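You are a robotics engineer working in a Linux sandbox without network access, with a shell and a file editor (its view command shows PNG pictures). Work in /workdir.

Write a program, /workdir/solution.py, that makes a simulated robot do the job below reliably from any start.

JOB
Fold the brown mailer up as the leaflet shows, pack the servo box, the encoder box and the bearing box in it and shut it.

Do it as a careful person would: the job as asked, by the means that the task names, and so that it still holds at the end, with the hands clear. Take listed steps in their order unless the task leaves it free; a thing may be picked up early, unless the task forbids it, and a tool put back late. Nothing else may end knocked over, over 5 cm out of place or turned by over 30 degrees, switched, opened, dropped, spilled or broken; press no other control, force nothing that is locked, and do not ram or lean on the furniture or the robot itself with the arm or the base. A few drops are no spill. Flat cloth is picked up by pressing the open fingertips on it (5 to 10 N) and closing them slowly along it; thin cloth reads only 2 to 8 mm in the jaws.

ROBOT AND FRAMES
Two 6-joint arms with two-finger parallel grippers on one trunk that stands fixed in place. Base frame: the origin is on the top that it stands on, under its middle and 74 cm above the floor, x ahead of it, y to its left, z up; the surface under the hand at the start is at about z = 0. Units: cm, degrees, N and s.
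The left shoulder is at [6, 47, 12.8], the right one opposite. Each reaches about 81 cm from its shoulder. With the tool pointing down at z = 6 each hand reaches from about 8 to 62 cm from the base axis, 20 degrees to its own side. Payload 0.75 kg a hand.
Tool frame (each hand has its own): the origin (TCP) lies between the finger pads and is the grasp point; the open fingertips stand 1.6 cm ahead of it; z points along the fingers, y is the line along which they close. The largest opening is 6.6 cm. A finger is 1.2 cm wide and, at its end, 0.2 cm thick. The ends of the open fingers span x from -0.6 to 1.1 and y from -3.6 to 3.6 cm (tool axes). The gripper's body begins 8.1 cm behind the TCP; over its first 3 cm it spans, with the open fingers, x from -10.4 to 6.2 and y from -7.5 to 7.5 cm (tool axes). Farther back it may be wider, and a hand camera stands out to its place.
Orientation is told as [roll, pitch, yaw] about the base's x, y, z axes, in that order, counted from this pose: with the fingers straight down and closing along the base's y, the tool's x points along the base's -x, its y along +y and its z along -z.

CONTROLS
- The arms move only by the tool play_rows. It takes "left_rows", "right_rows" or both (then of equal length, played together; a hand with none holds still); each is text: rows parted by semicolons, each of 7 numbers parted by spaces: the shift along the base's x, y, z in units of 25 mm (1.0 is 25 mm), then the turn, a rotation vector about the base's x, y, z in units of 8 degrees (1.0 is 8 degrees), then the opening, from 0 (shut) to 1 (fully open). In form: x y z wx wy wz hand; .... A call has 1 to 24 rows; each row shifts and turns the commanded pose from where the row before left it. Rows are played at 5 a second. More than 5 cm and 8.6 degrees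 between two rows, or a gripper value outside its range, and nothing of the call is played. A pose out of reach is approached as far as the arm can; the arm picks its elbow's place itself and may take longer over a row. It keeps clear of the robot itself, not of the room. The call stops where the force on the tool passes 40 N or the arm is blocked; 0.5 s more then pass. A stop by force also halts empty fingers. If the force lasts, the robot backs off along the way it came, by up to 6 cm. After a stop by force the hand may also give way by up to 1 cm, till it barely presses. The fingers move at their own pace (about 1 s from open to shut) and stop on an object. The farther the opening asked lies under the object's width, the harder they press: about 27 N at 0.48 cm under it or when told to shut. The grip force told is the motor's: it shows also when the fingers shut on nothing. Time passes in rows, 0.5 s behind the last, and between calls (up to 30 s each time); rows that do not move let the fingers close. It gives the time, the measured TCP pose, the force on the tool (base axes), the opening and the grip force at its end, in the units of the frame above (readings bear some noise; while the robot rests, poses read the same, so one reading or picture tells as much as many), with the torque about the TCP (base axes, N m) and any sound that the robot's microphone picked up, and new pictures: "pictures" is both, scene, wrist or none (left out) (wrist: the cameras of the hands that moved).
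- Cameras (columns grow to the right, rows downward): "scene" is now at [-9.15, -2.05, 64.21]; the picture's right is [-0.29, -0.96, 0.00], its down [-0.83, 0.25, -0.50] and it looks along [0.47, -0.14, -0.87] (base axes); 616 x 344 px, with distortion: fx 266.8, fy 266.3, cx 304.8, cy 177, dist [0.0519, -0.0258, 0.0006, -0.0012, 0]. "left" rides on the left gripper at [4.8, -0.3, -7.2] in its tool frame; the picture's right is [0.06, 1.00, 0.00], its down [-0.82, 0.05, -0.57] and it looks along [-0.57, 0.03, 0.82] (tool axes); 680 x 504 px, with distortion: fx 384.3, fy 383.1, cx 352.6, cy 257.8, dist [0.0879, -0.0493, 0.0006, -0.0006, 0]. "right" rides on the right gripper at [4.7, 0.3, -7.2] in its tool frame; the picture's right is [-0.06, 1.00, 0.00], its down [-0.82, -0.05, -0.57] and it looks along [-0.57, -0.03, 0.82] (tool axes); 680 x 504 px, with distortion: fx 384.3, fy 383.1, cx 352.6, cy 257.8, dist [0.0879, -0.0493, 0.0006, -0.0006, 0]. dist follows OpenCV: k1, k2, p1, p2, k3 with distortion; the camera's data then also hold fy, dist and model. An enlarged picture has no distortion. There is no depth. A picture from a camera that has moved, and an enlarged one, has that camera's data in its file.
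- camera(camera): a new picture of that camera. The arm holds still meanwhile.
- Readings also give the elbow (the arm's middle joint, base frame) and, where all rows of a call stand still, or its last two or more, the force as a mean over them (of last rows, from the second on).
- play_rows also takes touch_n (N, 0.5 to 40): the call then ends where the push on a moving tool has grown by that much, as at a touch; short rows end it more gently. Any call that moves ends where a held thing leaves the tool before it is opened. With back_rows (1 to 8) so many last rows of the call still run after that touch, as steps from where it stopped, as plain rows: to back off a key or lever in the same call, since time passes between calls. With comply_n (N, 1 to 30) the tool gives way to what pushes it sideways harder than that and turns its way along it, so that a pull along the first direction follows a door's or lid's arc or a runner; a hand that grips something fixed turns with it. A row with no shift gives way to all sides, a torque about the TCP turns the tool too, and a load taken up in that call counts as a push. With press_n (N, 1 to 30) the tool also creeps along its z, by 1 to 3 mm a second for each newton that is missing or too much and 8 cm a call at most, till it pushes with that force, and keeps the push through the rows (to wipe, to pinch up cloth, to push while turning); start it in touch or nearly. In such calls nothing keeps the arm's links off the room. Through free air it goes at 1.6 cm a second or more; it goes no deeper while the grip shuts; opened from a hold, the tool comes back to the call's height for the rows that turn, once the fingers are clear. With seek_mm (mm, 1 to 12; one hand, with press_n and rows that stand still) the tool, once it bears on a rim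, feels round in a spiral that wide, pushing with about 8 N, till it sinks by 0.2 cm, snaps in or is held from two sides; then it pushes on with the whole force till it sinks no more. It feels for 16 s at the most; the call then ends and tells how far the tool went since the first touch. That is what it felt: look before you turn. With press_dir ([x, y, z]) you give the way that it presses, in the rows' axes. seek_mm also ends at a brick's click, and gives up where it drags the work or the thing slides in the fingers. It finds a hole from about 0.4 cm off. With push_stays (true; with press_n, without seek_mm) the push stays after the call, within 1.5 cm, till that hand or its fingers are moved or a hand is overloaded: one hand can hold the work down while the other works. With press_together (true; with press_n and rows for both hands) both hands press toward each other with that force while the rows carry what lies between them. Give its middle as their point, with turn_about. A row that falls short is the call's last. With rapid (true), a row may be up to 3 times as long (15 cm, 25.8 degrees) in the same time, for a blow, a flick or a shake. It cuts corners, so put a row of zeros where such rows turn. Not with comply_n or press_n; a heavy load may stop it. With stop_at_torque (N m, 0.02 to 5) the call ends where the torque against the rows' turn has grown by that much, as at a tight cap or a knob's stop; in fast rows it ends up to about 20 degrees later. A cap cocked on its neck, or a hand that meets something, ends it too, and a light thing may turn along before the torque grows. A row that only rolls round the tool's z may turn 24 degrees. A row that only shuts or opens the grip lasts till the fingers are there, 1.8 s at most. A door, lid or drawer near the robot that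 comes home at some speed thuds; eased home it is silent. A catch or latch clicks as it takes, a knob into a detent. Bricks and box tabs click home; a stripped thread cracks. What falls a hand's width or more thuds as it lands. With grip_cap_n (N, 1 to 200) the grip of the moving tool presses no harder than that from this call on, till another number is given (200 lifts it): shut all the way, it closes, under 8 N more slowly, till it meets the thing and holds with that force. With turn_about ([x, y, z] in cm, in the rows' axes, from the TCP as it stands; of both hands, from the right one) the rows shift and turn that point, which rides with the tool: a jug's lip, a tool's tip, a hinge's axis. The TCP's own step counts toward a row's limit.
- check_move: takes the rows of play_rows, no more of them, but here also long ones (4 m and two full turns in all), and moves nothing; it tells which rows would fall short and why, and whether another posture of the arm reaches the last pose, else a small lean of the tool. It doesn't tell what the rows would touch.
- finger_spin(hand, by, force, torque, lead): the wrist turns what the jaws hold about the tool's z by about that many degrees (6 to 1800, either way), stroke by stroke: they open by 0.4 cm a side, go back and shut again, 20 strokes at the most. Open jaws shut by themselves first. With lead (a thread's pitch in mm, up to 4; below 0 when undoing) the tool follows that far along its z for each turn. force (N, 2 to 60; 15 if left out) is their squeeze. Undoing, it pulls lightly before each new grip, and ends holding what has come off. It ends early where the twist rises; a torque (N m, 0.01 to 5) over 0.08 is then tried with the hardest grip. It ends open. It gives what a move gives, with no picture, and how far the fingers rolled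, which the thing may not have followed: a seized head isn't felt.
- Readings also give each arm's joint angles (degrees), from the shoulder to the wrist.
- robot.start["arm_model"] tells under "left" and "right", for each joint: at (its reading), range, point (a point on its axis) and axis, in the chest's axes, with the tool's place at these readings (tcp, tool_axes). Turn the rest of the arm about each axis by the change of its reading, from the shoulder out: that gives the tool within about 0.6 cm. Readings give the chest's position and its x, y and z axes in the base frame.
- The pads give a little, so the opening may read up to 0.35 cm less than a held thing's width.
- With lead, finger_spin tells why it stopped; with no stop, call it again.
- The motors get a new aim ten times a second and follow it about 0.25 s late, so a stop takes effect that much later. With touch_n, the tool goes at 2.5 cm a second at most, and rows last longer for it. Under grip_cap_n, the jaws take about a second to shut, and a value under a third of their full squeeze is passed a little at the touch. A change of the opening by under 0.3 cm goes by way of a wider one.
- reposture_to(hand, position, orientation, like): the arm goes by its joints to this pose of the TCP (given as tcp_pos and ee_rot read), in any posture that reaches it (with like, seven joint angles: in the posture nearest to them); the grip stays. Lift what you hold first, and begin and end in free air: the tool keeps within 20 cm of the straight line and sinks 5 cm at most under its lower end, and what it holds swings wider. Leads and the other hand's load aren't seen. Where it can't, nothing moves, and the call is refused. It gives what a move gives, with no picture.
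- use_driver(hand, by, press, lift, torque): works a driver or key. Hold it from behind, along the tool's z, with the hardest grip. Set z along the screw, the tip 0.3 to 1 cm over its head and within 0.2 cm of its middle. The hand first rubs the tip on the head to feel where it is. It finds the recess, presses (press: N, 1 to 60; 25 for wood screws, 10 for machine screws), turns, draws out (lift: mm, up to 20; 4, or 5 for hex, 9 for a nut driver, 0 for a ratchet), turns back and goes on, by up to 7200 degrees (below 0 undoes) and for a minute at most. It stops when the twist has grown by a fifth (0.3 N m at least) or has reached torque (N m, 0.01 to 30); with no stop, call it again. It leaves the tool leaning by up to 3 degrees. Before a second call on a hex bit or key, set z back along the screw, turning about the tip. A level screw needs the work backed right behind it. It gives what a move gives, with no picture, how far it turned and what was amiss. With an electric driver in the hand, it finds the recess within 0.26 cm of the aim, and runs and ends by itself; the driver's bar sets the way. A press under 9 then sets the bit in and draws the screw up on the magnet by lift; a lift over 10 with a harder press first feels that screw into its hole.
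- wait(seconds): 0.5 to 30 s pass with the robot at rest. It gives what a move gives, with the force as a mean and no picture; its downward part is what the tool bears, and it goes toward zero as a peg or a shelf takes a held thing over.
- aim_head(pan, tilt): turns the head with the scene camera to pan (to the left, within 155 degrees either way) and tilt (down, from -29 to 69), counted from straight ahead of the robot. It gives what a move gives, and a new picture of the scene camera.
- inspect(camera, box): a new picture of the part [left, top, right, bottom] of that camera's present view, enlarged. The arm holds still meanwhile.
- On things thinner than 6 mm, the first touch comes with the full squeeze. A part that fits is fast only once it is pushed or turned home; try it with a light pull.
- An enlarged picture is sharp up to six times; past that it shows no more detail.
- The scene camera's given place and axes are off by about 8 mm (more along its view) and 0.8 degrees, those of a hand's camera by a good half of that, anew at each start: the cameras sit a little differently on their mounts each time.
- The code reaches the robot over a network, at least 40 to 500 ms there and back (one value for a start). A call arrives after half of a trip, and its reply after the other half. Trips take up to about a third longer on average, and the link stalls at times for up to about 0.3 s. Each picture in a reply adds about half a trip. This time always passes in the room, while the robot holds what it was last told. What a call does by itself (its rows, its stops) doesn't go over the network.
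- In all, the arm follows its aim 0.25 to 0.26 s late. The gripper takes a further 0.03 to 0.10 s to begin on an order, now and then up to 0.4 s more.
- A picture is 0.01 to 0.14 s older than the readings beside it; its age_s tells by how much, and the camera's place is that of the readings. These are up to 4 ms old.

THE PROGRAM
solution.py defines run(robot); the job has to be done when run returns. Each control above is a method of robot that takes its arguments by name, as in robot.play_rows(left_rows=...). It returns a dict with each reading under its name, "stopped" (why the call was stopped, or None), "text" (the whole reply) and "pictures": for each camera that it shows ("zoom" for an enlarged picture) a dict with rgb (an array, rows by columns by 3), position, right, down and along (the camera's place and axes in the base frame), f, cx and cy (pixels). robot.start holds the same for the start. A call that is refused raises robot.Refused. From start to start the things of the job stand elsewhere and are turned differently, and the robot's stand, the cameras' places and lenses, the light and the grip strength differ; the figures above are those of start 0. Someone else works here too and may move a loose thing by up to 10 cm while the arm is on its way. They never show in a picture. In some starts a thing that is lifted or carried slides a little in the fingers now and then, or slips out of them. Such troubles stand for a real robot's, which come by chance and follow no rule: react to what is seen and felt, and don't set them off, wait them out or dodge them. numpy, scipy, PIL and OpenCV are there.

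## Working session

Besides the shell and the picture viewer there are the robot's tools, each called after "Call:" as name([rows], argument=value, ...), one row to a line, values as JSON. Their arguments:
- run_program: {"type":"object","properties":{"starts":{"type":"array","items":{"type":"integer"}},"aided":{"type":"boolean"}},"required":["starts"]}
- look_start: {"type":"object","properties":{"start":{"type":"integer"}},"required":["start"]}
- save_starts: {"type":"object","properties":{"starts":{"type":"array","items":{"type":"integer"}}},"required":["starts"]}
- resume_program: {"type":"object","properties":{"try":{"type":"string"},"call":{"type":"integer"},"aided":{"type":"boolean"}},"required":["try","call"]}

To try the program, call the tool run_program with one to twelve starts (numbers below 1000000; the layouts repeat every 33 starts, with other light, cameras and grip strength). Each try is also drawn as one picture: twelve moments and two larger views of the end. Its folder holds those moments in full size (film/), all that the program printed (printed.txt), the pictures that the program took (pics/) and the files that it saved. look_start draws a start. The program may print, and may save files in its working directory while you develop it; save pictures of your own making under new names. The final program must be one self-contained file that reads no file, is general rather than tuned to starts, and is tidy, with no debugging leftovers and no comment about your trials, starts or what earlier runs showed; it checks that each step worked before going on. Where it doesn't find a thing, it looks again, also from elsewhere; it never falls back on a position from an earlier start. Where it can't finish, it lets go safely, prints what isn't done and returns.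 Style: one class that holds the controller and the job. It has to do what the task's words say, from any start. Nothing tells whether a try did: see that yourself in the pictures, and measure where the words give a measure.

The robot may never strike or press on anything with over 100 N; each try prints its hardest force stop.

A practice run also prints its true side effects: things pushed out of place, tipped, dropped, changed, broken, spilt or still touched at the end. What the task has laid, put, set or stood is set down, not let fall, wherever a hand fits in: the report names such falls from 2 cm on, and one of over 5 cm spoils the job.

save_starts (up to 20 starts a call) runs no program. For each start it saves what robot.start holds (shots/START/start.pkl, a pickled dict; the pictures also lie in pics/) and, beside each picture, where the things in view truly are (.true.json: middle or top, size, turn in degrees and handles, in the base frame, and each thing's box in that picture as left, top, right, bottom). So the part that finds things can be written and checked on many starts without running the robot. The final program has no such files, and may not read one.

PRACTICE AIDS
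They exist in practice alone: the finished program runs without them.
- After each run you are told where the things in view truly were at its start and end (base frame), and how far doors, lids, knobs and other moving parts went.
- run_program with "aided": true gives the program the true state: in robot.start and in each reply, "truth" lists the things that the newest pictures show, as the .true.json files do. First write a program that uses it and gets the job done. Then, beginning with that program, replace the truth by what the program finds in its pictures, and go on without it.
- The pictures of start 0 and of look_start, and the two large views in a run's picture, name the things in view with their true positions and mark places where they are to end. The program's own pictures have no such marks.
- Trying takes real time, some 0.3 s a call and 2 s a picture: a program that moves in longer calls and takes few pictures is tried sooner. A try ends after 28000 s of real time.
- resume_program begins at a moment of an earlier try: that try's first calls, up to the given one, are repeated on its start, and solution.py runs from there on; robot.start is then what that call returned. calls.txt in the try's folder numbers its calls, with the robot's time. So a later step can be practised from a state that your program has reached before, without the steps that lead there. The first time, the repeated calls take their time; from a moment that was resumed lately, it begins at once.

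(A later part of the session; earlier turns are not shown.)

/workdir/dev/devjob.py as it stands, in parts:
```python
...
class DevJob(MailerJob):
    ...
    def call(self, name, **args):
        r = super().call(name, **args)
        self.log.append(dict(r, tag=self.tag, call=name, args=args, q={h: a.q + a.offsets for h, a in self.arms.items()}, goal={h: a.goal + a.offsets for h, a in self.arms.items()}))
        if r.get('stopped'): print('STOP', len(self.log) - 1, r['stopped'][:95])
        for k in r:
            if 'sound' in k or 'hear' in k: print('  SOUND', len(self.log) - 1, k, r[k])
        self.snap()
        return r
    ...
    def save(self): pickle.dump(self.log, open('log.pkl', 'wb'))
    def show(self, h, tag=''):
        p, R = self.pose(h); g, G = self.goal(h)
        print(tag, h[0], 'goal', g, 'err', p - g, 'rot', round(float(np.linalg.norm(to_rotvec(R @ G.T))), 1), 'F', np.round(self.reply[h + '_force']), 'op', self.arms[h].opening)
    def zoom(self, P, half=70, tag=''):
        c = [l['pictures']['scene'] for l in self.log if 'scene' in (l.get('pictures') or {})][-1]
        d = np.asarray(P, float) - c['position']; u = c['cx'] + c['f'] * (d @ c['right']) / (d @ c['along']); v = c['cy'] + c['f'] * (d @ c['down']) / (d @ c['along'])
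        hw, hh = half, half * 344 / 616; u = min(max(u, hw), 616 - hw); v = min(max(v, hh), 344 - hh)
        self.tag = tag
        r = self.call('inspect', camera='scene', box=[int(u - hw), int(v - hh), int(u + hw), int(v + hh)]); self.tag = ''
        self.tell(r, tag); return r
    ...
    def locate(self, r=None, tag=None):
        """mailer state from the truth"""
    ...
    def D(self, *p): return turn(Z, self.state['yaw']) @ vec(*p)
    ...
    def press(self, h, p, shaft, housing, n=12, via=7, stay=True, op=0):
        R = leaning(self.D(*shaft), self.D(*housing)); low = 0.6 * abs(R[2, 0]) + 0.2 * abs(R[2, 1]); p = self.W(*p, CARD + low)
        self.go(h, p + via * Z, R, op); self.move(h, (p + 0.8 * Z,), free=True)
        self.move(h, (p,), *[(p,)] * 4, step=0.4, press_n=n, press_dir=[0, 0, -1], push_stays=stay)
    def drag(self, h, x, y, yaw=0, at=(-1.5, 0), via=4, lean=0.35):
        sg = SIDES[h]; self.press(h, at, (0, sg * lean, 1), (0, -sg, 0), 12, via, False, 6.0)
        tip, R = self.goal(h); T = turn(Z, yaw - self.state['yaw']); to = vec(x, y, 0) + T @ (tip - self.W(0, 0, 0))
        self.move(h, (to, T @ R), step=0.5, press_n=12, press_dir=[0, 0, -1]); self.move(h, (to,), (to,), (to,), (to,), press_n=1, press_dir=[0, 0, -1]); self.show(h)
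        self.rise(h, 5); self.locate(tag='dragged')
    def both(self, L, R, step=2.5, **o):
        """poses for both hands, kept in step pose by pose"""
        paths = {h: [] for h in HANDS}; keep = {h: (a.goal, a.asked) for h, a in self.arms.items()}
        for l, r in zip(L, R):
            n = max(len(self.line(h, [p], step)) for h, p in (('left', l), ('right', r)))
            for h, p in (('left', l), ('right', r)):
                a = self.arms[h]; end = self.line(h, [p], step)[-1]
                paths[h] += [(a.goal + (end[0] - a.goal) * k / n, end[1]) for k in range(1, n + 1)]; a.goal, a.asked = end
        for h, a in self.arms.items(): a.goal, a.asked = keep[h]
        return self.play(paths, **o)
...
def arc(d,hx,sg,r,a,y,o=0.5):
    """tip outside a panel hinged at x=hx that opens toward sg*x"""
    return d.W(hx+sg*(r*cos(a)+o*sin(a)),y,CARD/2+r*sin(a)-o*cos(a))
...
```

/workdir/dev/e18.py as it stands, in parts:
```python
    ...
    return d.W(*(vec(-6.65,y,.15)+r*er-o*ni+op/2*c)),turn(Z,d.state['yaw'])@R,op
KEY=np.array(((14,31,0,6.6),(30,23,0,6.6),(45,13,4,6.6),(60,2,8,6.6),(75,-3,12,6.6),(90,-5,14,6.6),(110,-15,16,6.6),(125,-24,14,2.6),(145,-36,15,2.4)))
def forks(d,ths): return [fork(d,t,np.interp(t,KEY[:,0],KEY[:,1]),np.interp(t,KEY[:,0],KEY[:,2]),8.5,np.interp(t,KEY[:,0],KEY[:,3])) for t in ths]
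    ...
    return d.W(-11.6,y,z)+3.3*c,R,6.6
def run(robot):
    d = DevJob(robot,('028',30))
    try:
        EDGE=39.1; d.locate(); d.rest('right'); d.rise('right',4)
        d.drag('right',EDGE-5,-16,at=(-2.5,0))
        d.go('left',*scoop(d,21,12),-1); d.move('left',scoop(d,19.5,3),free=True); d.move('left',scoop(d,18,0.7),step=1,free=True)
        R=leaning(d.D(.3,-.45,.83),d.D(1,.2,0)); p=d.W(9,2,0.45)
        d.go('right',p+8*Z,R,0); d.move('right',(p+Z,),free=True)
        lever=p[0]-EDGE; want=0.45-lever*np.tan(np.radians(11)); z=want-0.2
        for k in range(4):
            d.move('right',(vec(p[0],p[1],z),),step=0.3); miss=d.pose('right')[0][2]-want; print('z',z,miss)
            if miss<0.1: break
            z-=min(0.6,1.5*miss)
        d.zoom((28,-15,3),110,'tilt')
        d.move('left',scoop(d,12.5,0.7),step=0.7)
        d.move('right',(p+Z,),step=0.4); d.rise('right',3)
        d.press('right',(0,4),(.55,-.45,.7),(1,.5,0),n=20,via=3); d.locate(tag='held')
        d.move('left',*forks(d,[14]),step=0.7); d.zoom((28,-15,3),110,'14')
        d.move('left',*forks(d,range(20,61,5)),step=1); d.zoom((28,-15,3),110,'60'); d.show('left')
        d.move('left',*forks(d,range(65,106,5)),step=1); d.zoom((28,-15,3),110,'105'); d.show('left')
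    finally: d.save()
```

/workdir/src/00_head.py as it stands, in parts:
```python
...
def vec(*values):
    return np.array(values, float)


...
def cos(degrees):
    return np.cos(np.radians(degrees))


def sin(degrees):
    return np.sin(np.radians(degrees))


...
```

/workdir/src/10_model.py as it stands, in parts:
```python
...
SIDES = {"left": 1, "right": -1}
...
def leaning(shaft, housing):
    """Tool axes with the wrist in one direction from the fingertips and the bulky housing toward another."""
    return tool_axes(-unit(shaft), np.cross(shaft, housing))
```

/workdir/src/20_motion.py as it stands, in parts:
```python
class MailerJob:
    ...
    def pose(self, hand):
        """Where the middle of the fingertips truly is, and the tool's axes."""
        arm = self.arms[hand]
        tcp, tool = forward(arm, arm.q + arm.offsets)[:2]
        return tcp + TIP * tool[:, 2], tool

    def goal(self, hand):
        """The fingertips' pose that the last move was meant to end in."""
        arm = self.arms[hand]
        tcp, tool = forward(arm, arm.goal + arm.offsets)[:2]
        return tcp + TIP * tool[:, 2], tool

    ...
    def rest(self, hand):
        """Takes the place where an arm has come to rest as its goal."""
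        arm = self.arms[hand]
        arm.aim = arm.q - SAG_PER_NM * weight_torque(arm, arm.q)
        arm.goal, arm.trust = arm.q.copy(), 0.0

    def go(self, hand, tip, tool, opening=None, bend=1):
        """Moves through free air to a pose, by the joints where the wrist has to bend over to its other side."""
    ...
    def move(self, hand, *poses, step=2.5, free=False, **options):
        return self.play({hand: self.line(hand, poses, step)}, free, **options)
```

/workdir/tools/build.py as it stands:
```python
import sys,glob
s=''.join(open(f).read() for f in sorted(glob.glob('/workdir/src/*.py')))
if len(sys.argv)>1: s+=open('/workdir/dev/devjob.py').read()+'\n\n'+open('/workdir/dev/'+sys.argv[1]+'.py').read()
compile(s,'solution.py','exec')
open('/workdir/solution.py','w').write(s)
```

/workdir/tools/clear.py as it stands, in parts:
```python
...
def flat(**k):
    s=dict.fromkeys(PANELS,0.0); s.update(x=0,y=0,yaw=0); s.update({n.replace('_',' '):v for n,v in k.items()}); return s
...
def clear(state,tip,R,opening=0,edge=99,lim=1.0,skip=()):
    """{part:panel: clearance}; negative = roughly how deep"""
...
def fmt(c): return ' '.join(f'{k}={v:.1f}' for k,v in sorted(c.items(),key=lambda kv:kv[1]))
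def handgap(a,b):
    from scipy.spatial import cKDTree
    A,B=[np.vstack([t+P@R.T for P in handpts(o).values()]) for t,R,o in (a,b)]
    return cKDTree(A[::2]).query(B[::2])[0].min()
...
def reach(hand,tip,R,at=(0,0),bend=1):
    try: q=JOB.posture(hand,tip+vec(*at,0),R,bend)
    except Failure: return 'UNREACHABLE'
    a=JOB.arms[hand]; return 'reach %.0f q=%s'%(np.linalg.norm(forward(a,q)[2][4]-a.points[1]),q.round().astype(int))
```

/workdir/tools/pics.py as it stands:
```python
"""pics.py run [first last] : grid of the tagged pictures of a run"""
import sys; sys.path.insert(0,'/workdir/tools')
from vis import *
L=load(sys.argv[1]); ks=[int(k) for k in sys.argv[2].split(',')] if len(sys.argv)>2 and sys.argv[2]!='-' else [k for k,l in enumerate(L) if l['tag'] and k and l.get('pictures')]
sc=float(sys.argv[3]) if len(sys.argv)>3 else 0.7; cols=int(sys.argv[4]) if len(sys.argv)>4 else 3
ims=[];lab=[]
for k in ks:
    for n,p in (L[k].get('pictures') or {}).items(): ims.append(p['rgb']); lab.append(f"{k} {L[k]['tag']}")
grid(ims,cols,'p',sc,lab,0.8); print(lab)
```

Call:
resume_program(try="028_start1", call=30, aided=true)

```text
start 1: the program ran to its end; ended at 98 s after 30 calls; force stops 0; side effects: spares is still touched; spares back is still touched; picture: runs/032_start1/film.png
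truly, at the start (base frame, cm): brown mailer middle [19.6, -4.1, 0.2], turned 90.0 degrees; servo box middle [28.1, -50.8, 0.9], turned 49.0 degrees; brown mailer inside top [19.2, -4.2, 0.3], turned 90.0 degrees; encoder box middle [31.8, 18.3, 0.8], turned 112.0 degrees; bearing box middle [1.8, 20.1, 0.8], turned 39.0 degrees; brown mailer right front ear middle [29.6, 9.4, 0.2], turned to -0.0 degrees (shut 90.0, open 0.0); brown mailer right outer wall middle [19.4, 10.4, 0.2], turned to -0.0 degrees (shut 90.0, open 0.0); brown mailer front wall middle [29.8, -4.1, 0.2], turned to 0.0 degrees (shut 90.0, open 0.0); brown mailer right wall top middle [19.4, 14.3, 0.2], turned to 0.0 degrees (shut 90.0, open 0.0); brown mailer left front ear middle [29.8, -17.6, 0.2], turned to -0.0 degrees (shut 90.0, open 0.0); brown mailer right inner wall middle [19.4, 18.3, 0.2], turned to 0.0 degrees (shut 90.0, open 0.0); brown mailer left inner wall middle [19.7, -26.6, 0.2], turned to 0.0 degrees (shut 90.0, open 0.0); brown mailer left wall top middle [19.7, -22.6, 0.2], turned to 0.0 degrees (shut 90.0, open 0.0); brown mailer left outer wall middle [19.7, -18.6, 0.2], turned to 0.0 degrees (shut 90.0, open 0.0); brown mailer right back ear middle [9.3, 9.3, 0.2], turned to 0.0 degrees (shut 90.0, open 0.0); brown mailer back wall middle [9.2, -4.2, 0.2], turned to -0.0 degrees (shut 90.0, open 0.0)
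truly, at the end (base frame, cm): brown mailer middle [36.1, -15.6, 0.2], turned 90.0 degrees; servo box middle [28.1, -50.8, 0.9], turned 49.0 degrees; brown mailer inside top [35.7, -15.6, 0.3], turned 90.0 degrees; encoder box middle [-1.6, 29.2, 0.8], turned 80.0 degrees; bearing box middle [1.8, 20.1, 0.8], turned 39.0 degrees; brown mailer right back ear middle [30.6, -2.2, 3.5], turned to 10.7 degrees (shut 90.0, open 0.0); brown mailer right outer wall middle [36.2, -1.1, 0.2], turned to 0.1 degrees (shut 90.0, open 0.0); brown mailer back wall middle [30.0, -15.6, 3.8], turned to 99.0 degrees (shut 90.0, open 0.0); brown mailer right lid wing middle [31.6, -3.2, 13.9], turned to 0.0 degrees (shut 90.0, open 0.0); brown mailer right wall top middle [36.2, 2.8, 0.2], turned to -0.1 degrees (shut 90.0, open 0.0); brown mailer front wall middle [46.4, -15.7, 0.1], turned to -1.2 degrees (shut 90.0, open 0.0); brown mailer right inner wall middle [36.2, 6.8, 0.2], turned to 0.0 degrees (shut 90.0, open 0.0); brown mailer right front ear middle [46.3, -2.2, 0.1], turned to -0.0 degrees (shut 90.0, open 0.0); brown mailer lid middle [31.5, -15.6, 13.8], turned to -0.7 degrees (shut 90.0, open 0.0); brown mailer left outer wall middle [36.0, -30.1, 0.2], turned to 0.6 degrees (shut 90.0, open 0.0); brown mailer left back ear middle [30.0, -29.1, 3.6], turned to 0.0 degrees (shut 90.0, open 0.0)
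truly, parts that move: brown mailer right front ear turns from 90 (shut) to 0 (open) degrees: -0 at the start, -0 to -0 on the way, -0 at the end; brown mailer right outer wall turns from 90 (shut) to 0 (open) degrees: -0 at the start, -0 to 0.1 on the way, 0.1 at the end; brown mailer front wall turns from 90 (shut) to 0 (open) degrees: 0 at the start, -3.8 to 0.1 on the way, -1.2 at the end; brown mailer right wall top turns from 90 (shut) to 0 (open) degrees: 0 at the start, -0.2 to 0 on the way, -0.1 at the end; brown mailer left front ear turns from 90 (shut) to 0 (open) degrees: -0 at the start, -0 to -0 on the way, -0 at the end; brown mailer right inner wall turns from 90 (shut) to 0 (open) degrees: 0 at the start, 0 to 0 on the way, 0 at the end; brown mailer left inner wall turns from 90 (shut) to 0 (open) degrees: 0 at the start, 0 to 0 on the way, 0 at the end; brown mailer left wall top turns from 90 (shut) to 0 (open) degrees: 0 at the start, 0 to 0 on the way, -0 at the end
 r goal [ 31.6 -16.    0.5] err [0.74 0.84 0.22] rot 3.3 F [-0.  3.  5.] op 5.97
  #39 dragged  ([34.8, -15.3, 0.2], 85.0, 0)
z -0.6908130915325111 -0.3929614014900415
  #47 tilt back=-8 front=-4 lid=-5 ([35.0, -15.2, 1.0], 85.0, 12)
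  #54 held Lbackear=23 front=-2 ([35.3, -15.4, 0.2], 85.0, 0)
  #56 14 Lbackear=27 Router=1 back=9 front=-1 lid=-1 ([36.0, -15.6, 0.2], 89.0, 0)
  #58 60 Lbackear=11 Router=1 back=50 front=-1 lid=-1 ([36.1, -15.6, 0.2], 90.0, 0)
 l goal [29.18 -6.45  6.83] err [-0.75 -0.11 -1.08] rot 1.5 F [  8. -10. -15.] op 6.6
  #60 105 Lbackear=11 Router=1 back=99 front=-1 lid=-1 ([36.1, -15.6, 0.2], 90.0, 0)
 l goal [33.96 -6.03  5.05] err [-0.75 -0.27 -0.28] rot 1.0 F [ -6.   4. -11.] op 6.6
```

```bash
cd /workdir && python3 tools/pics.py 032 - 0.7 3
```

```text
['39 dragged', '47 tilt', '54 held', '56 14', '58 60', '60 105']
```

View /workdir/view/p.png

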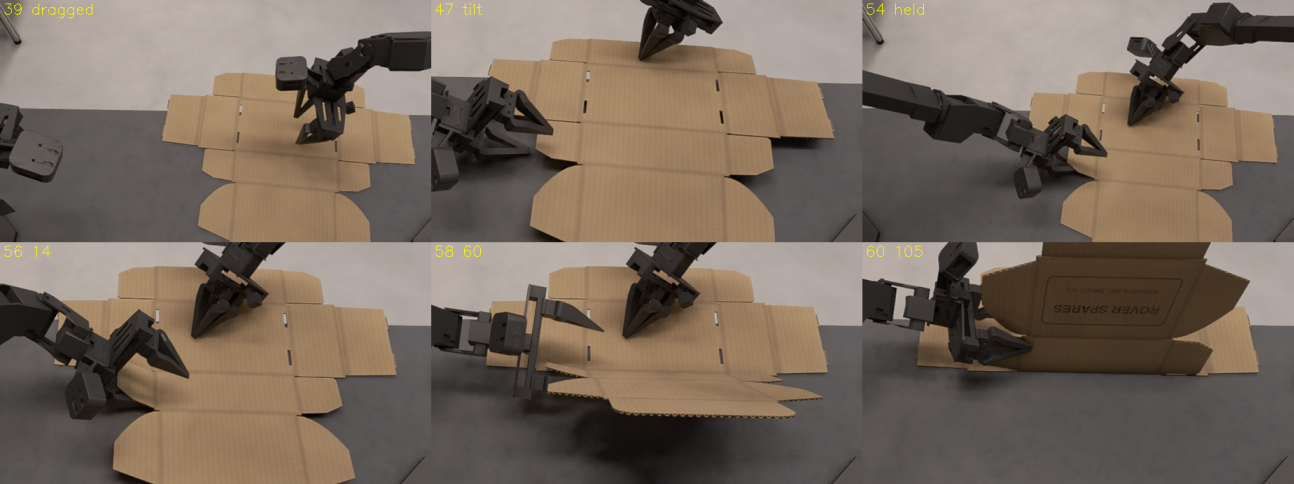

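```bash
cd /workdir && python3 - <<'E'
s=open('/workdir/dev/devjob.py').read()
s=s.replace('''    def both(self''','''    def unpress(self, h, dz=1.5):
        self.move(h, *[(None,)] * 6, press_n=1, press_dir=[0, 0, -1]); self.rest(h); self.move(h, (self.pose(h)[0] + dz * Z,), step=0.5, free=True); self.show(h, 'unpressed')
    def force(self, h, *poses, **o):
        """move, going on after a stop that is not one by force"""
        for k in range(3):
            if self.move(h, *poses, **o) or 'left the tool' not in self.reply['stopped']: return
            here = self.pose(h)[0]; k = int(np.argmin([np.linalg.norm(p[0] - here) for p in poses])); poses = poses[min(k + 1, len(poses) - 1):]
    def both(self''')
open('/workdir/dev/devjob.py','w').write(s)
s=open('/workdir/dev/e18.py').read()
s=s[:s.index('def run')].replace("(125,-24,14,2.6),(145,-36,15,2.4)","(125,-22,16,6),(135,-29,16,4.5),(150,-37,16,3)")+'''def run(robot):
    d = DevJob(robot,('032',60))
    try:
        d.locate()
        d.move('left',*forks(d,range(110,128,4)),step=1); d.zoom((32,-15,6),110,'126'); d.show('left')
        d.unpress('right'); d.locate(tag='unpressed')
        d.move('right',(d.goal('right')[0]+d.D(3,-26,2),),free=True); d.move('right',(d.goal('right')[0]+d.D(-3,-3,6),),free=True)
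        d.force('left',*forks(d,range(130,150,3)),step=1); d.zoom((32,-15,6),110,'148'); d.show('left')
        d.call('wait',seconds=25); d.zoom((32,-15,6),110,'held')
        d.force('left',*forks(d,range(145,70,-6)),step=1); d.locate(tag='back')
        t,R,o=forks(d,[73])[0]; d.move('left',(t-10*R[:,2],),(t-10*R[:,2]+vec(0,8,10),),free=True); d.locate(tag='free')
    finally: d.save()
'''
open('/workdir/dev/e19.py','w').write(s)
E
python3 tools/build.py e19 && python3 tools/dry.py 032 54
```

```text
(no output)
```

Call:
resume_program(try="032_start1", call=60, aided=true)

```text
start 1: the program ran to its end; ended at 148 s after 17 calls; force stops 0; side effects: spares on the floor; picture: runs/033_start1/film.png
truly, at the start (base frame, cm): brown mailer middle [19.6, -4.1, 0.2], turned 90.0 degrees; servo box middle [28.1, -50.8, 0.9], turned 49.0 degrees; brown mailer inside top [19.2, -4.2, 0.3], turned 90.0 degrees; encoder box middle [31.8, 18.3, 0.8], turned 112.0 degrees; bearing box middle [1.8, 20.1, 0.8], turned 39.0 degrees; brown mailer right front ear middle [29.6, 9.4, 0.2], turned to -0.0 degrees (shut 90.0, open 0.0); brown mailer right outer wall middle [19.4, 10.4, 0.2], turned to -0.0 degrees (shut 90.0, open 0.0); brown mailer front wall middle [29.8, -4.1, 0.2], turned to 0.0 degrees (shut 90.0, open 0.0); brown mailer right wall top middle [19.4, 14.3, 0.2], turned to 0.0 degrees (shut 90.0, open 0.0); brown mailer left front ear middle [29.8, -17.6, 0.2], turned to -0.0 degrees (shut 90.0, open 0.0); brown mailer right inner wall middle [19.4, 18.3, 0.2], turned to 0.0 degrees (shut 90.0, open 0.0); brown mailer left inner wall middle [19.7, -26.6, 0.2], turned to 0.0 degrees (shut 90.0, open 0.0); brown mailer left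 wall top middle [19.7, -22.6, 0.2], turned to 0.0 degrees (shut 90.0, open 0.0); brown mailer left outer wall middle [19.7, -18.6, 0.2], turned to 0.0 degrees (shut 90.0, open 0.0); brown mailer right back ear middle [9.3, 9.3, 0.2], turned to 0.0 degrees (shut 90.0, open 0.0); brown mailer back wall middle [9.2, -4.2, 0.2], turned to -0.0 degrees (shut 90.0, open 0.0)
truly, at the end (base frame, cm): brown mailer middle [48.5, 5.4, -69.1], turned 18.0 degrees; servo box middle [28.1, -50.8, 0.9], turned 49.0 degrees; encoder box middle [-1.6, 29.2, 0.8], turned 80.0 degrees; bearing box middle [1.8, 20.1, 0.8], turned 39.0 degrees
truly, parts that move: brown mailer right front ear turns from 90 (shut) to 0 (open) degrees: -0 at the start, -0.1 to -0 on the way, -0.1 at the end; brown mailer right outer wall turns from 90 (shut) to 0 (open) degrees: -0 at the start, -4.8 to 0.1 on the way, -4.8 at the end; brown mailer front wall turns from 90 (shut) to 0 (open) degrees: 0 at the start, -3.8 to 0.1 on the way, -1.1 at the end; brown mailer right wall top turns from 90 (shut) to 0 (open) degrees: 0 at the start, -3.3 to 2.3 on the way, -3.3 at the end; brown mailer left front ear turns from 90 (shut) to 0 (open) degrees: -0 at the start, -0 to -0 on the way, -0 at the end; brown mailer right inner wall turns from 90 (shut) to 0 (open) degrees: 0 at the start, -2.4 to 0 on the way, -2.4 at the end; brown mailer left inner wall turns from 90 (shut) to 0 (open) degrees: 0 at the start, 0 to 0 on the way, -0 at the end; brown mailer left wall top turns from 90 (shut) to 0 (open) degrees: 0 at the start, -0.1 to 0 on the way, -0.1 at the end
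  #63 126 Lbackear=10 Louter=-2 Lwalltop=2 Router=1 back=111 front=-1 lid=-4 ([36.1, -15.6, 0.3], 90.0, 1)
 l goal [34.98 -5.97  3.43] err [-1.47 -0.64  0.72] rot 2.1 F [-11.   9.  -5.] op 5.96
unpressed r goal [ 35.8  -11.09   2.07] err [-0.37 -0.22 -0.29] rot 1.5 F [ 0. -1. -9.] op 0.0
  #66 unpressed Lbackear=4 Llidwing=2 Lwalltop=1 back=64 front=-1 ([40.0, -16.5, -0.1], 84.0, 15)
  #70 148 Lbackear=-9 Linner=-2 Llidwing=1 Louter=-5 Lwalltop=-3 back=50 front=-1 lid=1 ([43.2, -5.5, -15.1], 98.0, 75)
 l goal [39.95 -7.    2.31] err [ 0.14  0.02 -0.  ] rot 0.6 F [-12.  13.   3.] op 3.18
  #72 held Lbackear=-9 Linner=-2 Llidwing=1 Louter=-5 Lwalltop=-3 back=50 front=-1 lid=1 ([43.2, -5.5, -15.3], 97.0, 75)
  SOUND 73 heard thud
  #75 back  ([48.5, 5.4, -69.1], 18.0, 159)
  #77 free  ([48.5, 5.4, -69.1], 18.0, 159)
```

```bash
cd /workdir && python3 tools/pics.py 033 - 0.7 3
```

```text
['63 126', '66 unpressed', '70 148', '72 held', '75 back', '77 free']
```

View /workdir/view/p.png

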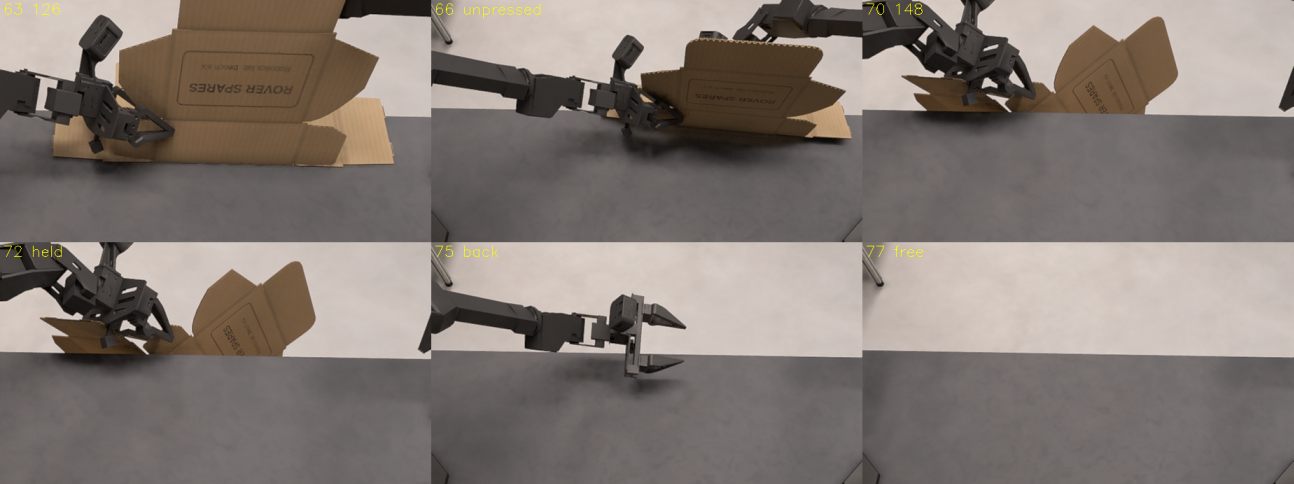

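```bash
cd /workdir
cat > /tmp/t3.py <<'E'
exec(open('/workdir/tools/clear.py').read())
at=(29,-16)
for sh,ho,x in (((.6,-.45,.66),(1,.5,0),4),((.65,-.4,.64),(1,.8,0),4),((.7,-.3,.64),(.8,1,0),4),((.7,-.3,.64),(.5,1,0),4),((.66,-.45,.6),(.8,1,0),4)):
    R=leaning(vec(*sh),vec(*ho)); tip=vec(x,3,.6); print(sh,ho,reach('right',tip,R,at))
    for th in (130,135,140): print('  ',th,fmt(clear(flat(back=th),tip,R,edge=9.5,skip=['floor'])))
print('pusher')
for th,sh,ho,y in ((45,(-.25,.93,.27),(-.5,0,1),7),(45,(-.3,.9,.3),(-.7,0,1),7),(60,(-.35,.9,.25),(-.7,0,1),6),(75,(-.45,.85,.25),(-.7,0,1),5),(90,(-.55,.78,.3),(-.5,0,1),4),(115,(-.6,.72,.35),(0,0,1),4),(140,(-.55,.72,.42),(0,0,1),4)):
    R=leaning(vec(*sh),vec(*ho)); r=6.3;o=.6; tip=vec(-6.65-r*cos(th)-o*sin(th),y,.15+r*sin(th)-o*cos(th))
    print(th,reach('left',tip,R,at,-1),fmt(clear(flat(back=max(th,53),left_back_ear=10),tip,R,edge=9.5)))
E
python3 /tmp/t3.py
```

```text
(0.6, -0.45, 0.66) (1, 0.5, 0) reach 47 q=[ 31  37  90  45  80 -23]
   130 rail:front=0.5 rail:lid=0.7 rail:tuck=0.8 fin-:table=0.8 fin-:front=0.9
   135 rail:lid=-1.0 rail:tuck=-0.6 rail:front=0.5 fin-:table=0.8 fin-:front=0.9
   140 rail:lid=-2.7 rail:tuck=-1.6 body:tuck=-0.2 cube:lid=0.1 rail:front=0.5 body:lid=0.7 fin-:table=0.8 fin-:front=0.9
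(0.65, -0.4, 0.64) (1, 0.8, 0) reach 48 q=[ 32  40  86  43  85 -30]
   130 rail:front=0.5 rail:lid=0.7 fin-:table=0.8 fin-:front=0.9 rail:tuck=1.0
   135 rail:lid=-0.8 rail:tuck=-0.5 rail:front=0.5 fin-:table=0.8 fin-:front=0.9
   140 rail:lid=-2.6 rail:tuck=-1.8 rail:front=0.5 fin-:table=0.8 fin-:front=0.9 body:tuck=0.9
(0.7, -0.3, 0.64) (0.8, 1, 0) reach 50 q=[ 33  44  79  40  91 -35]
   130 rail:front=0.8 rail:lid=0.8 fin-:table=0.9 fin-:front=0.9
   135 rail:lid=-0.7 rail:tuck=-0.6 rail:front=0.8 fin-:table=0.9 fin-:front=0.9
   140 rail:lid=-2.4 rail:tuck=-1.7 rail:front=0.8 fin-:table=0.9 fin-:front=0.9
(0.7, -0.3, 0.64) (0.5, 1, 0) reach 50 q=[ 33  43  79  40  91 -43]
   130 rail:front=0.6 rail:lid=0.7 fin-:table=1.0
   135 rail:lid=-0.8 rail:tuck=-0.4 rail:front=0.6 fin-:table=1.0
   140 rail:lid=-2.4 rail:tuck=-1.3 rail:front=0.6 fin-:table=1.0
(0.66, -0.45, 0.6) (0.8, 1, 0) reach 48 q=[ 30  41  87  47  85 -41]
   130 rail:front=-0.2 rail:lid=0.8 fin-:table=0.9 fin-:front=0.9
   135 rail:lid=-0.7 rail:front=-0.2 rail:tuck=-0.1 fin-:table=0.9 fin-:front=0.9
   140 rail:lid=-2.3 rail:tuck=-1.7 rail:front=-0.2 fin-:table=0.9 fin-:front=0.9
pusher
45 reach 37 q=[ 80  31 117   8 -43 -32] fin+:Lwing=-1.4 body:Lwing=-1.0 house:Lwing=-0.9 rail:Lwing=-0.1 fin+:lid=0.0 fin+:back=0.1 fin+:LbackE=0.2 tip+:back=0.7 tip+:lid=0.8 rail:table=1.0
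45 reach 37 q=[ 82  30 116  16 -40 -46] fin+:Lwing=-1.1 body:Lwing=-1.0 rail:Lwing=-0.8 house:Lwing=-0.7 fin+:lid=0.2 fin+:LbackE=0.2 fin+:back=0.2 rail:table=0.6 tip+:back=0.8 tip+:lid=0.9
60 reach 38 q=[ 82  31 114  20 -42 -47] rail:Lwing=-1.5 fin+:Lwing=-0.8 body:Lwing=-0.4 fin+:back=-0.3 fin+:LbackE=-0.3 fin+:lid=-0.3 tip+:back=0.1 tip+:lid=0.2 tip-:back=0.4 house:Lwing=0.5 tip-:lid=0.6 fin-:back=0.8 fin-:lid=0.8
75 reach 40 q=[ 84  32 109  33 -41 -56] rail:Lwing=-2.6 tip+:back=0.2 fin+:back=0.2 tip-:back=0.3 fin+:lid=0.4 fin+:Lwing=0.4 tip+:lid=0.5 fin+:LbackE=0.5 tip-:lid=0.8 fin-:back=0.8
90 reach 42 q=[ 85  34 103  51 -38 -60] rail:Lwing=-0.7 tip+:back=0.2 tip-:back=0.3 fin+:back=0.5 tip+:lid=0.6 fin+:lid=0.8 tip-:lid=0.8
115 reach 44 q=[ 83  35  99  61 -35 -43] tip+:back=0.2 tip-:back=0.3 tip+:lid=0.6 tip-:lid=0.7 fin+:back=0.8
140 reach 44 q=[ 78  35  97  59 -27 -44] tip+:back=0.0 tip-:back=0.1 fin+:back=0.5 tip+:lid=0.8 fin-:back=0.9 tip-:lid=1.0
```

```bash
cd /workdir && cat > /tmp/t4.py <<'E'
exec(open('/workdir/tools/clear.py').read())
def test(at,sg,hp,hs,hh,y,s1,s2,hk):
    H,K=('right','left') if sg>0 else ('left','right')
    m=vec(1,sg,1); R=leaning(vec(*hs)*m,vec(*hh)*m); tip=vec(*hp,.5)*m; print(H,'holder',hp,hs,hh,reach(H,tip,R,at))
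    for th in (-25,0,50,90,115,140):
        sh=s1 if th<90 else s2; RK=leaning(vec(*sh)*m,vec(*hk)*m); r=5.8;o=.5
        t=vec(6.65+r*cos(th)+o*sin(th),y,.15+r*sin(th)-o*cos(th))*m if th>=0 else vec(15.5,y,-2.8)*m
        st=flat(back=77,front=max(th,0))
        print('  ',th,reach(K,t,RK,at),'gap %.1f'%handgap((tip,R,0),(t,RK,0)),'H:',fmt(clear(st,tip,R,edge=9.6,skip=['floor'])),'| K:',fmt(clear(st,t,RK,edge=9.6,skip=['front'])))
test((29.5,-15),-1,(-1.5,-5),(0,-.55,.83),(1,0,0),-2,(.5,.7,.52),(.45,.6,.66),(0,-1,1))
test((29.5,-3),1,(-1.5,0),(0,-.3,.95),(1,-.3,0),3,(.5,.7,.52),(.45,.6,.66),(0,-1,1))
test((29.5,-3),1,(-1.5,0),(0,-.3,.95),(1,-.6,0),3,(.5,.7,.52),(.45,.7,.55),(0,-1,1))
E
python3 /tmp/t4.py
```

```text
left holder (-1.5, -5) (0, -0.55, 0.83) (1, 0, 0) reach 50 q=[64 39 78 25 34 46]
   -25 reach 53 q=[  21   56   68   56   84 -101] gap 14.5 H: cube:Lwing=0.7 | K: 
   0 reach 50 q=[  22   48   79   57   82 -103] gap 12.5 H: cube:Lwing=0.7 | K: 
   50 reach 49 q=[  23   40   84   57   83 -100] gap 9.2 H: cube:Lwing=0.7 | K: 
   90 reach 46 q=[ 28  30  92  50  76 -95] gap 7.7 H: cube:Lwing=0.7 | K: 
   115 reach 44 q=[ 29  26  98  51  73 -97] gap 5.9 H: cube:Lwing=0.7 | K: 
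   140 reach 42 q=[ 30  25 104  53  69 -99] gap 4.3 H: fin+:front=0.4 fin+:LfrontE=0.5 cube:Lwing=0.7 fin-:front=0.8 rail:LfrontE=1.0 | K: 
right holder (-1.5, 0) (0, -0.3, 0.95) (1, -0.3, 0) reach 44 q=[60 25 97 13 43 67]
   -25 UNREACHABLE gap 13.5 H:  | K: 
   0 reach 57 q=[ 34  60  53  61  79 -86] gap 10.6 H:  | K: 
   50 reach 55 q=[ 35  52  60  61  79 -84] gap 8.8 H:  | K: 
   90 reach 53 q=[ 40  43  68  51  74 -79] gap 4.8 H:  | K: 
   115 reach 51 q=[ 42  39  75  52  71 -81] gap 2.8 H:  | K: 
   140 reach 50 q=[ 44  38  81  54  67 -83] gap 2.6 H: fin+:front=0.7 fin-:front=0.9 | K: 
right holder (-1.5, 0) (0, -0.3, 0.95) (1, -0.6, 0) reach 44 q=[60 25 97 13 43 81]
   -25 UNREACHABLE gap 13.1 H: rail:lid=0.6 rail:back=0.8 | K: 
   0 reach 57 q=[ 34  60  53  61  79 -86] gap 10.5 H: rail:lid=0.6 rail:back=0.8 | K: 
   50 reach 55 q=[ 35  52  60  61  79 -84] gap 8.1 H: rail:lid=0.6 rail:back=0.8 | K: 
   90 reach 52 q=[ 38  42  74  61  72 -87] gap 4.3 H: rail:lid=0.6 rail:back=0.8 | K: 
   115 reach 50 q=[ 40  39  81  63  69 -90] gap 3.5 H: rail:lid=0.6 rail:back=0.8 | K: 
   140 reach 48 q=[ 42  38  86  65  65 -93] gap 3.7 H: fin+:front=0.4 rail:lid=0.6 rail:back=0.8 | K: 
```

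```bash
cd /workdir && python3 - <<'E'
s=open('/workdir/dev/devjob.py').read()
s=s.replace('''        sg = SIDES[h]; self.press(h, at, (0, sg * lean, 1), (0, -sg, 0), 12, via, False, 6.0)
''','''        sg = SIDES[h]; self.press(h, at, (0.1, sg * lean, 1), (1, 0, 0), 12, via, False, op)
''').replace("via=4, lean=0.35)","via=4, lean=0.35, op=0)")
open('/workdir/dev/devjob.py','w').write(s)
s=open('/workdir/dev/e18.py').read()
s=s[:s.index('def run')]+'''
def pushback(d,th,r=6.3,o=.6):
    f=lambda *v:np.interp(th,(45,75,100,150),v)
    R=leaning(d.D(f(-.1,-.25,-.45,-.5),.9,f(.28,.25,.32,.45)),d.D(f(-.3,-.4,-.3,0),0,1))
    return arc(d,-6.65,-1,r,th,8.3,o),R,0
def run(robot):
    d = DevJob(robot,('032',60))
    try:
        EDGE=39.1; d.locate()
        d.move('left',*forks(d,range(100,39,-10)),step=1.5)
        t,R,o=forks(d,[42])[0]; d.move('left',(t+d.D(0,12,1.5),),(t+d.D(-6,16,8),),free=True)
        d.unpress('right'); d.locate(tag='stage1')
        d.drag('right',EDGE-9.6,-16,at=(-1,0),via=2)
        d.press('right',(4,6.5),(.65,-.4,.64),(1,.8,0),n=20,via=3); d.locate(tag='held')
        t,R,o=pushback(d,42); d.go('left',t+d.D(0,13,2),R,0,-1); d.move('left',(t+d.D(0,10,0),),free=True); d.move('left',(t,),step=1.5)
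        d.move('left',*[pushback(d,a) for a in range(45,101,5)],step=1); d.zoom((26,-15,6),110,'100'); d.show('left')
        d.move('left',*[pushback(d,a) for a in range(105,136,5)],step=1); d.zoom((26,-15,6),110,'135'); d.show('left')
        d.move('left',*[pushback(d,a) for a in range(138,148,3)],step=1); d.zoom((26,-15,6),110,'147'); d.show('left')
        d.call('wait',seconds=25); d.zoom((26,-15,6),110,'held')
        d.move('left',*[pushback(d,a) for a in range(140,59,-8)],step=1.5)
        t=d.goal('left')[0]; d.move('left',(t+d.D(0,12,1.5),),(t+d.D(0,16,10),),free=True); d.unpress('right'); d.locate(tag='free')
    finally: d.save()
'''
open('/workdir/dev/e20.py','w').write(s)
E
python3 tools/build.py e20 && python3 tools/dry.py 032 39
```

```text
(no output)
```

Call:
resume_program(try="032_start1", call=60, aided=true)

```text
start 1: the program ran to its end; ended at 170 s after 33 calls; force stops 0; side effects: none; picture: runs/034_start1/film.png
truly, at the start (base frame, cm): brown mailer middle [19.6, -4.1, 0.2], turned 90.0 degrees; servo box middle [28.1, -50.8, 0.9], turned 49.0 degrees; brown mailer inside top [19.2, -4.2, 0.3], turned 90.0 degrees; encoder box middle [31.8, 18.3, 0.8], turned 112.0 degrees; bearing box middle [1.8, 20.1, 0.8], turned 39.0 degrees; brown mailer right front ear middle [29.6, 9.4, 0.2], turned to -0.0 degrees (shut 90.0, open 0.0); brown mailer right outer wall middle [19.4, 10.4, 0.2], turned to -0.0 degrees (shut 90.0, open 0.0); brown mailer front wall middle [29.8, -4.1, 0.2], turned to 0.0 degrees (shut 90.0, open 0.0); brown mailer right wall top middle [19.4, 14.3, 0.2], turned to 0.0 degrees (shut 90.0, open 0.0); brown mailer left front ear middle [29.8, -17.6, 0.2], turned to -0.0 degrees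 (shut 90.0, open 0.0); brown mailer right inner wall middle [19.4, 18.3, 0.2], turned to 0.0 degrees (shut 90.0, open 0.0); brown mailer left inner wall middle [19.7, -26.6, 0.2], turned to 0.0 degrees (shut 90.0, open 0.0); brown mailer left wall top middle [19.7, -22.6, 0.2], turned to 0.0 degrees (shut 90.0, open 0.0); brown mailer left outer wall middle [19.7, -18.6, 0.2], turned to 0.0 degrees (shut 90.0, open 0.0); brown mailer right back ear middle [9.3, 9.3, 0.2], turned to 0.0 degrees (shut 90.0, open 0.0); brown mailer back wall middle [9.2, -4.2, 0.2], turned to -0.0 degrees (shut 90.0, open 0.0)
truly, at the end (base frame, cm): brown mailer middle [31.6, -15.7, 0.2], turned 91.0 degrees; servo box middle [28.1, -50.8, 0.9], turned 49.0 degrees; brown mailer inside top [31.2, -15.7, 0.3], turned 91.0 degrees; encoder box middle [-1.6, 29.2, 0.8], turned 80.0 degrees; bearing box middle [1.8, 20.1, 0.8], turned 39.0 degrees; brown mailer front wall middle [41.8, -15.6, 0.1], turned to -0.1 degrees (shut 90.0, open 0.0); brown mailer right outer wall middle [31.3, -1.2, 0.2], turned to 0.0 degrees (shut 90.0, open 0.0); brown mailer right front ear middle [41.5, -2.1, 0.2], turned to 0.1 degrees (shut 90.0, open 0.0); brown mailer right wall top middle [31.2, 2.7, 0.2], turned to 0.9 degrees (shut 90.0, open 0.0); brown mailer back wall middle [23.5, -15.9, 3.5], turned to 67.7 degrees (shut 90.0, open 0.0); brown mailer right back ear middle [23.6, -2.4, 3.5], turned to 5.9 degrees (shut 90.0, open 0.0); brown mailer right lid wing middle [18.6, -3.5, 12.6], turned to -2.9 degrees (shut 90.0, open 0.0); brown mailer right inner wall middle [31.2, 6.7, 0.2], turned to -0.0 degrees (shut 90.0, open 0.0); brown mailer lid middle [19.0, -16.0, 12.6], turned to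 -6.9 degrees (shut 90.0, open 0.0); brown mailer left front ear middle [42.0, -29.1, 0.2], turned to 0.8 degrees (shut 90.0, open 0.0); brown mailer left outer wall middle [31.8, -30.2, 0.2], turned to 0.4 degrees (shut 90.0, open 0.0)
truly, parts that move: brown mailer right front ear turns from 90 (shut) to 0 (open) degrees: -0 at the start, -0 to 0.1 on the way, 0.1 at the end; brown mailer right outer wall turns from 90 (shut) to 0 (open) degrees: -0 at the start, -2.8 to 0.1 on the way, 0 at the end; brown mailer front wall turns from 90 (shut) to 0 (open) degrees: 0 at the start, -1.2 to 0.1 on the way, -0.1 at the end; brown mailer right wall top turns from 90 (shut) to 0 (open) degrees: 0 at the start, -0.1 to 2.9 on the way, 0.9 at the end; brown mailer left front ear turns from 90 (shut) to 0 (open) degrees: -0 at the start, -0 to 0.8 on the way, 0.8 at the end; brown mailer right inner wall turns from 90 (shut) to 0 (open) degrees: 0 at the start, 0 to 0 on the way, -0 at the end; brown mailer left inner wall turns from 90 (shut) to 0 (open) degrees: 0 at the start, 0 to 0 on the way, 0 at the end; brown mailer left wall top turns from 90 (shut) to 0 (open) degrees: 0 at the start, -0.1 to 0 on the way, -0.1 at the end
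unpressed r goal [ 35.63 -10.95   1.91] err [-0.25 -0.29 -0.33] rot 1.5 F [-1.  1. -8.] op 0.0
  #66 stage1 Lbackear=11 back=39 front=-1 ([36.0, -15.7, 0.2], 90.0, 0)
 r goal [ 28.5  -16.     0.42] err [ 0.98  0.64 -0.06] rot 3.2 F [ 3. -2.  4.] op 0.0
  #73 dragged Lbackear=10 back=36 lid=-1 ([30.3, -15.4, 0.2], 88.0, 0)
  #77 held Lbackear=10 back=36 ([30.3, -15.4, 0.2], 88.0, 0)
  #82 100 Lbackear=11 Llidwing=-19 back=90 lid=-1 ([30.9, -15.7, 0.2], 91.0, 0)
 l goal [24.45 -6.89  6.46] err [-0.86  0.09 -1.01] rot 1.5 F [-8. 20.  3.] op 0.01
  #84 135 Lbackear=10 Llidwing=-4 Louter=-3 Lwalltop=3 Rfrontear=1 back=113 lid=-2 ([31.2, -15.8, 0.3], 92.0, 1)
 l goal [27.97 -7.01  5.03] err [-2.25 -0.97  0.38] rot 2.7 F [-19.  20.   9.] op 0.01
  #86 147 Lbackear=2 Llidwing=-4 Lwalltop=1 Rfrontear=1 back=122 lid=-12 tuckflap=-2 ([31.5, -15.8, 0.2], 91.0, 0)
 l goal [28.9  -7.04  4.08] err [-2.08 -1.1   0.76] rot 2.9 F [-16.  14.   9.] op 0.01
  #88 held Lbackear=1 Llidwing=-4 Lwalltop=1 Rfrontear=1 back=127 lid=-19 tuckflap=-3 ([31.6, -15.8, 0.2], 91.0, 0)
unpressed r goal [34.67 -8.67  1.94] err [-0.06 -0.21 -0.38] rot 1.1 F [14. 10. -7.] op 0.0
  #93 free Lbackear=6 Llidwing=-3 Lwalltop=1 Rfrontear=1 back=68 lid=-7 ([31.6, -15.7, 0.2], 91.0, 0)
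```

```bash
cd /workdir && python3 tools/pics.py 034 - 0.5 4
```

```text
['66 stage1', '73 dragged', '77 held', '82 100', '84 135', '86 147', '88 held', '93 free']
```

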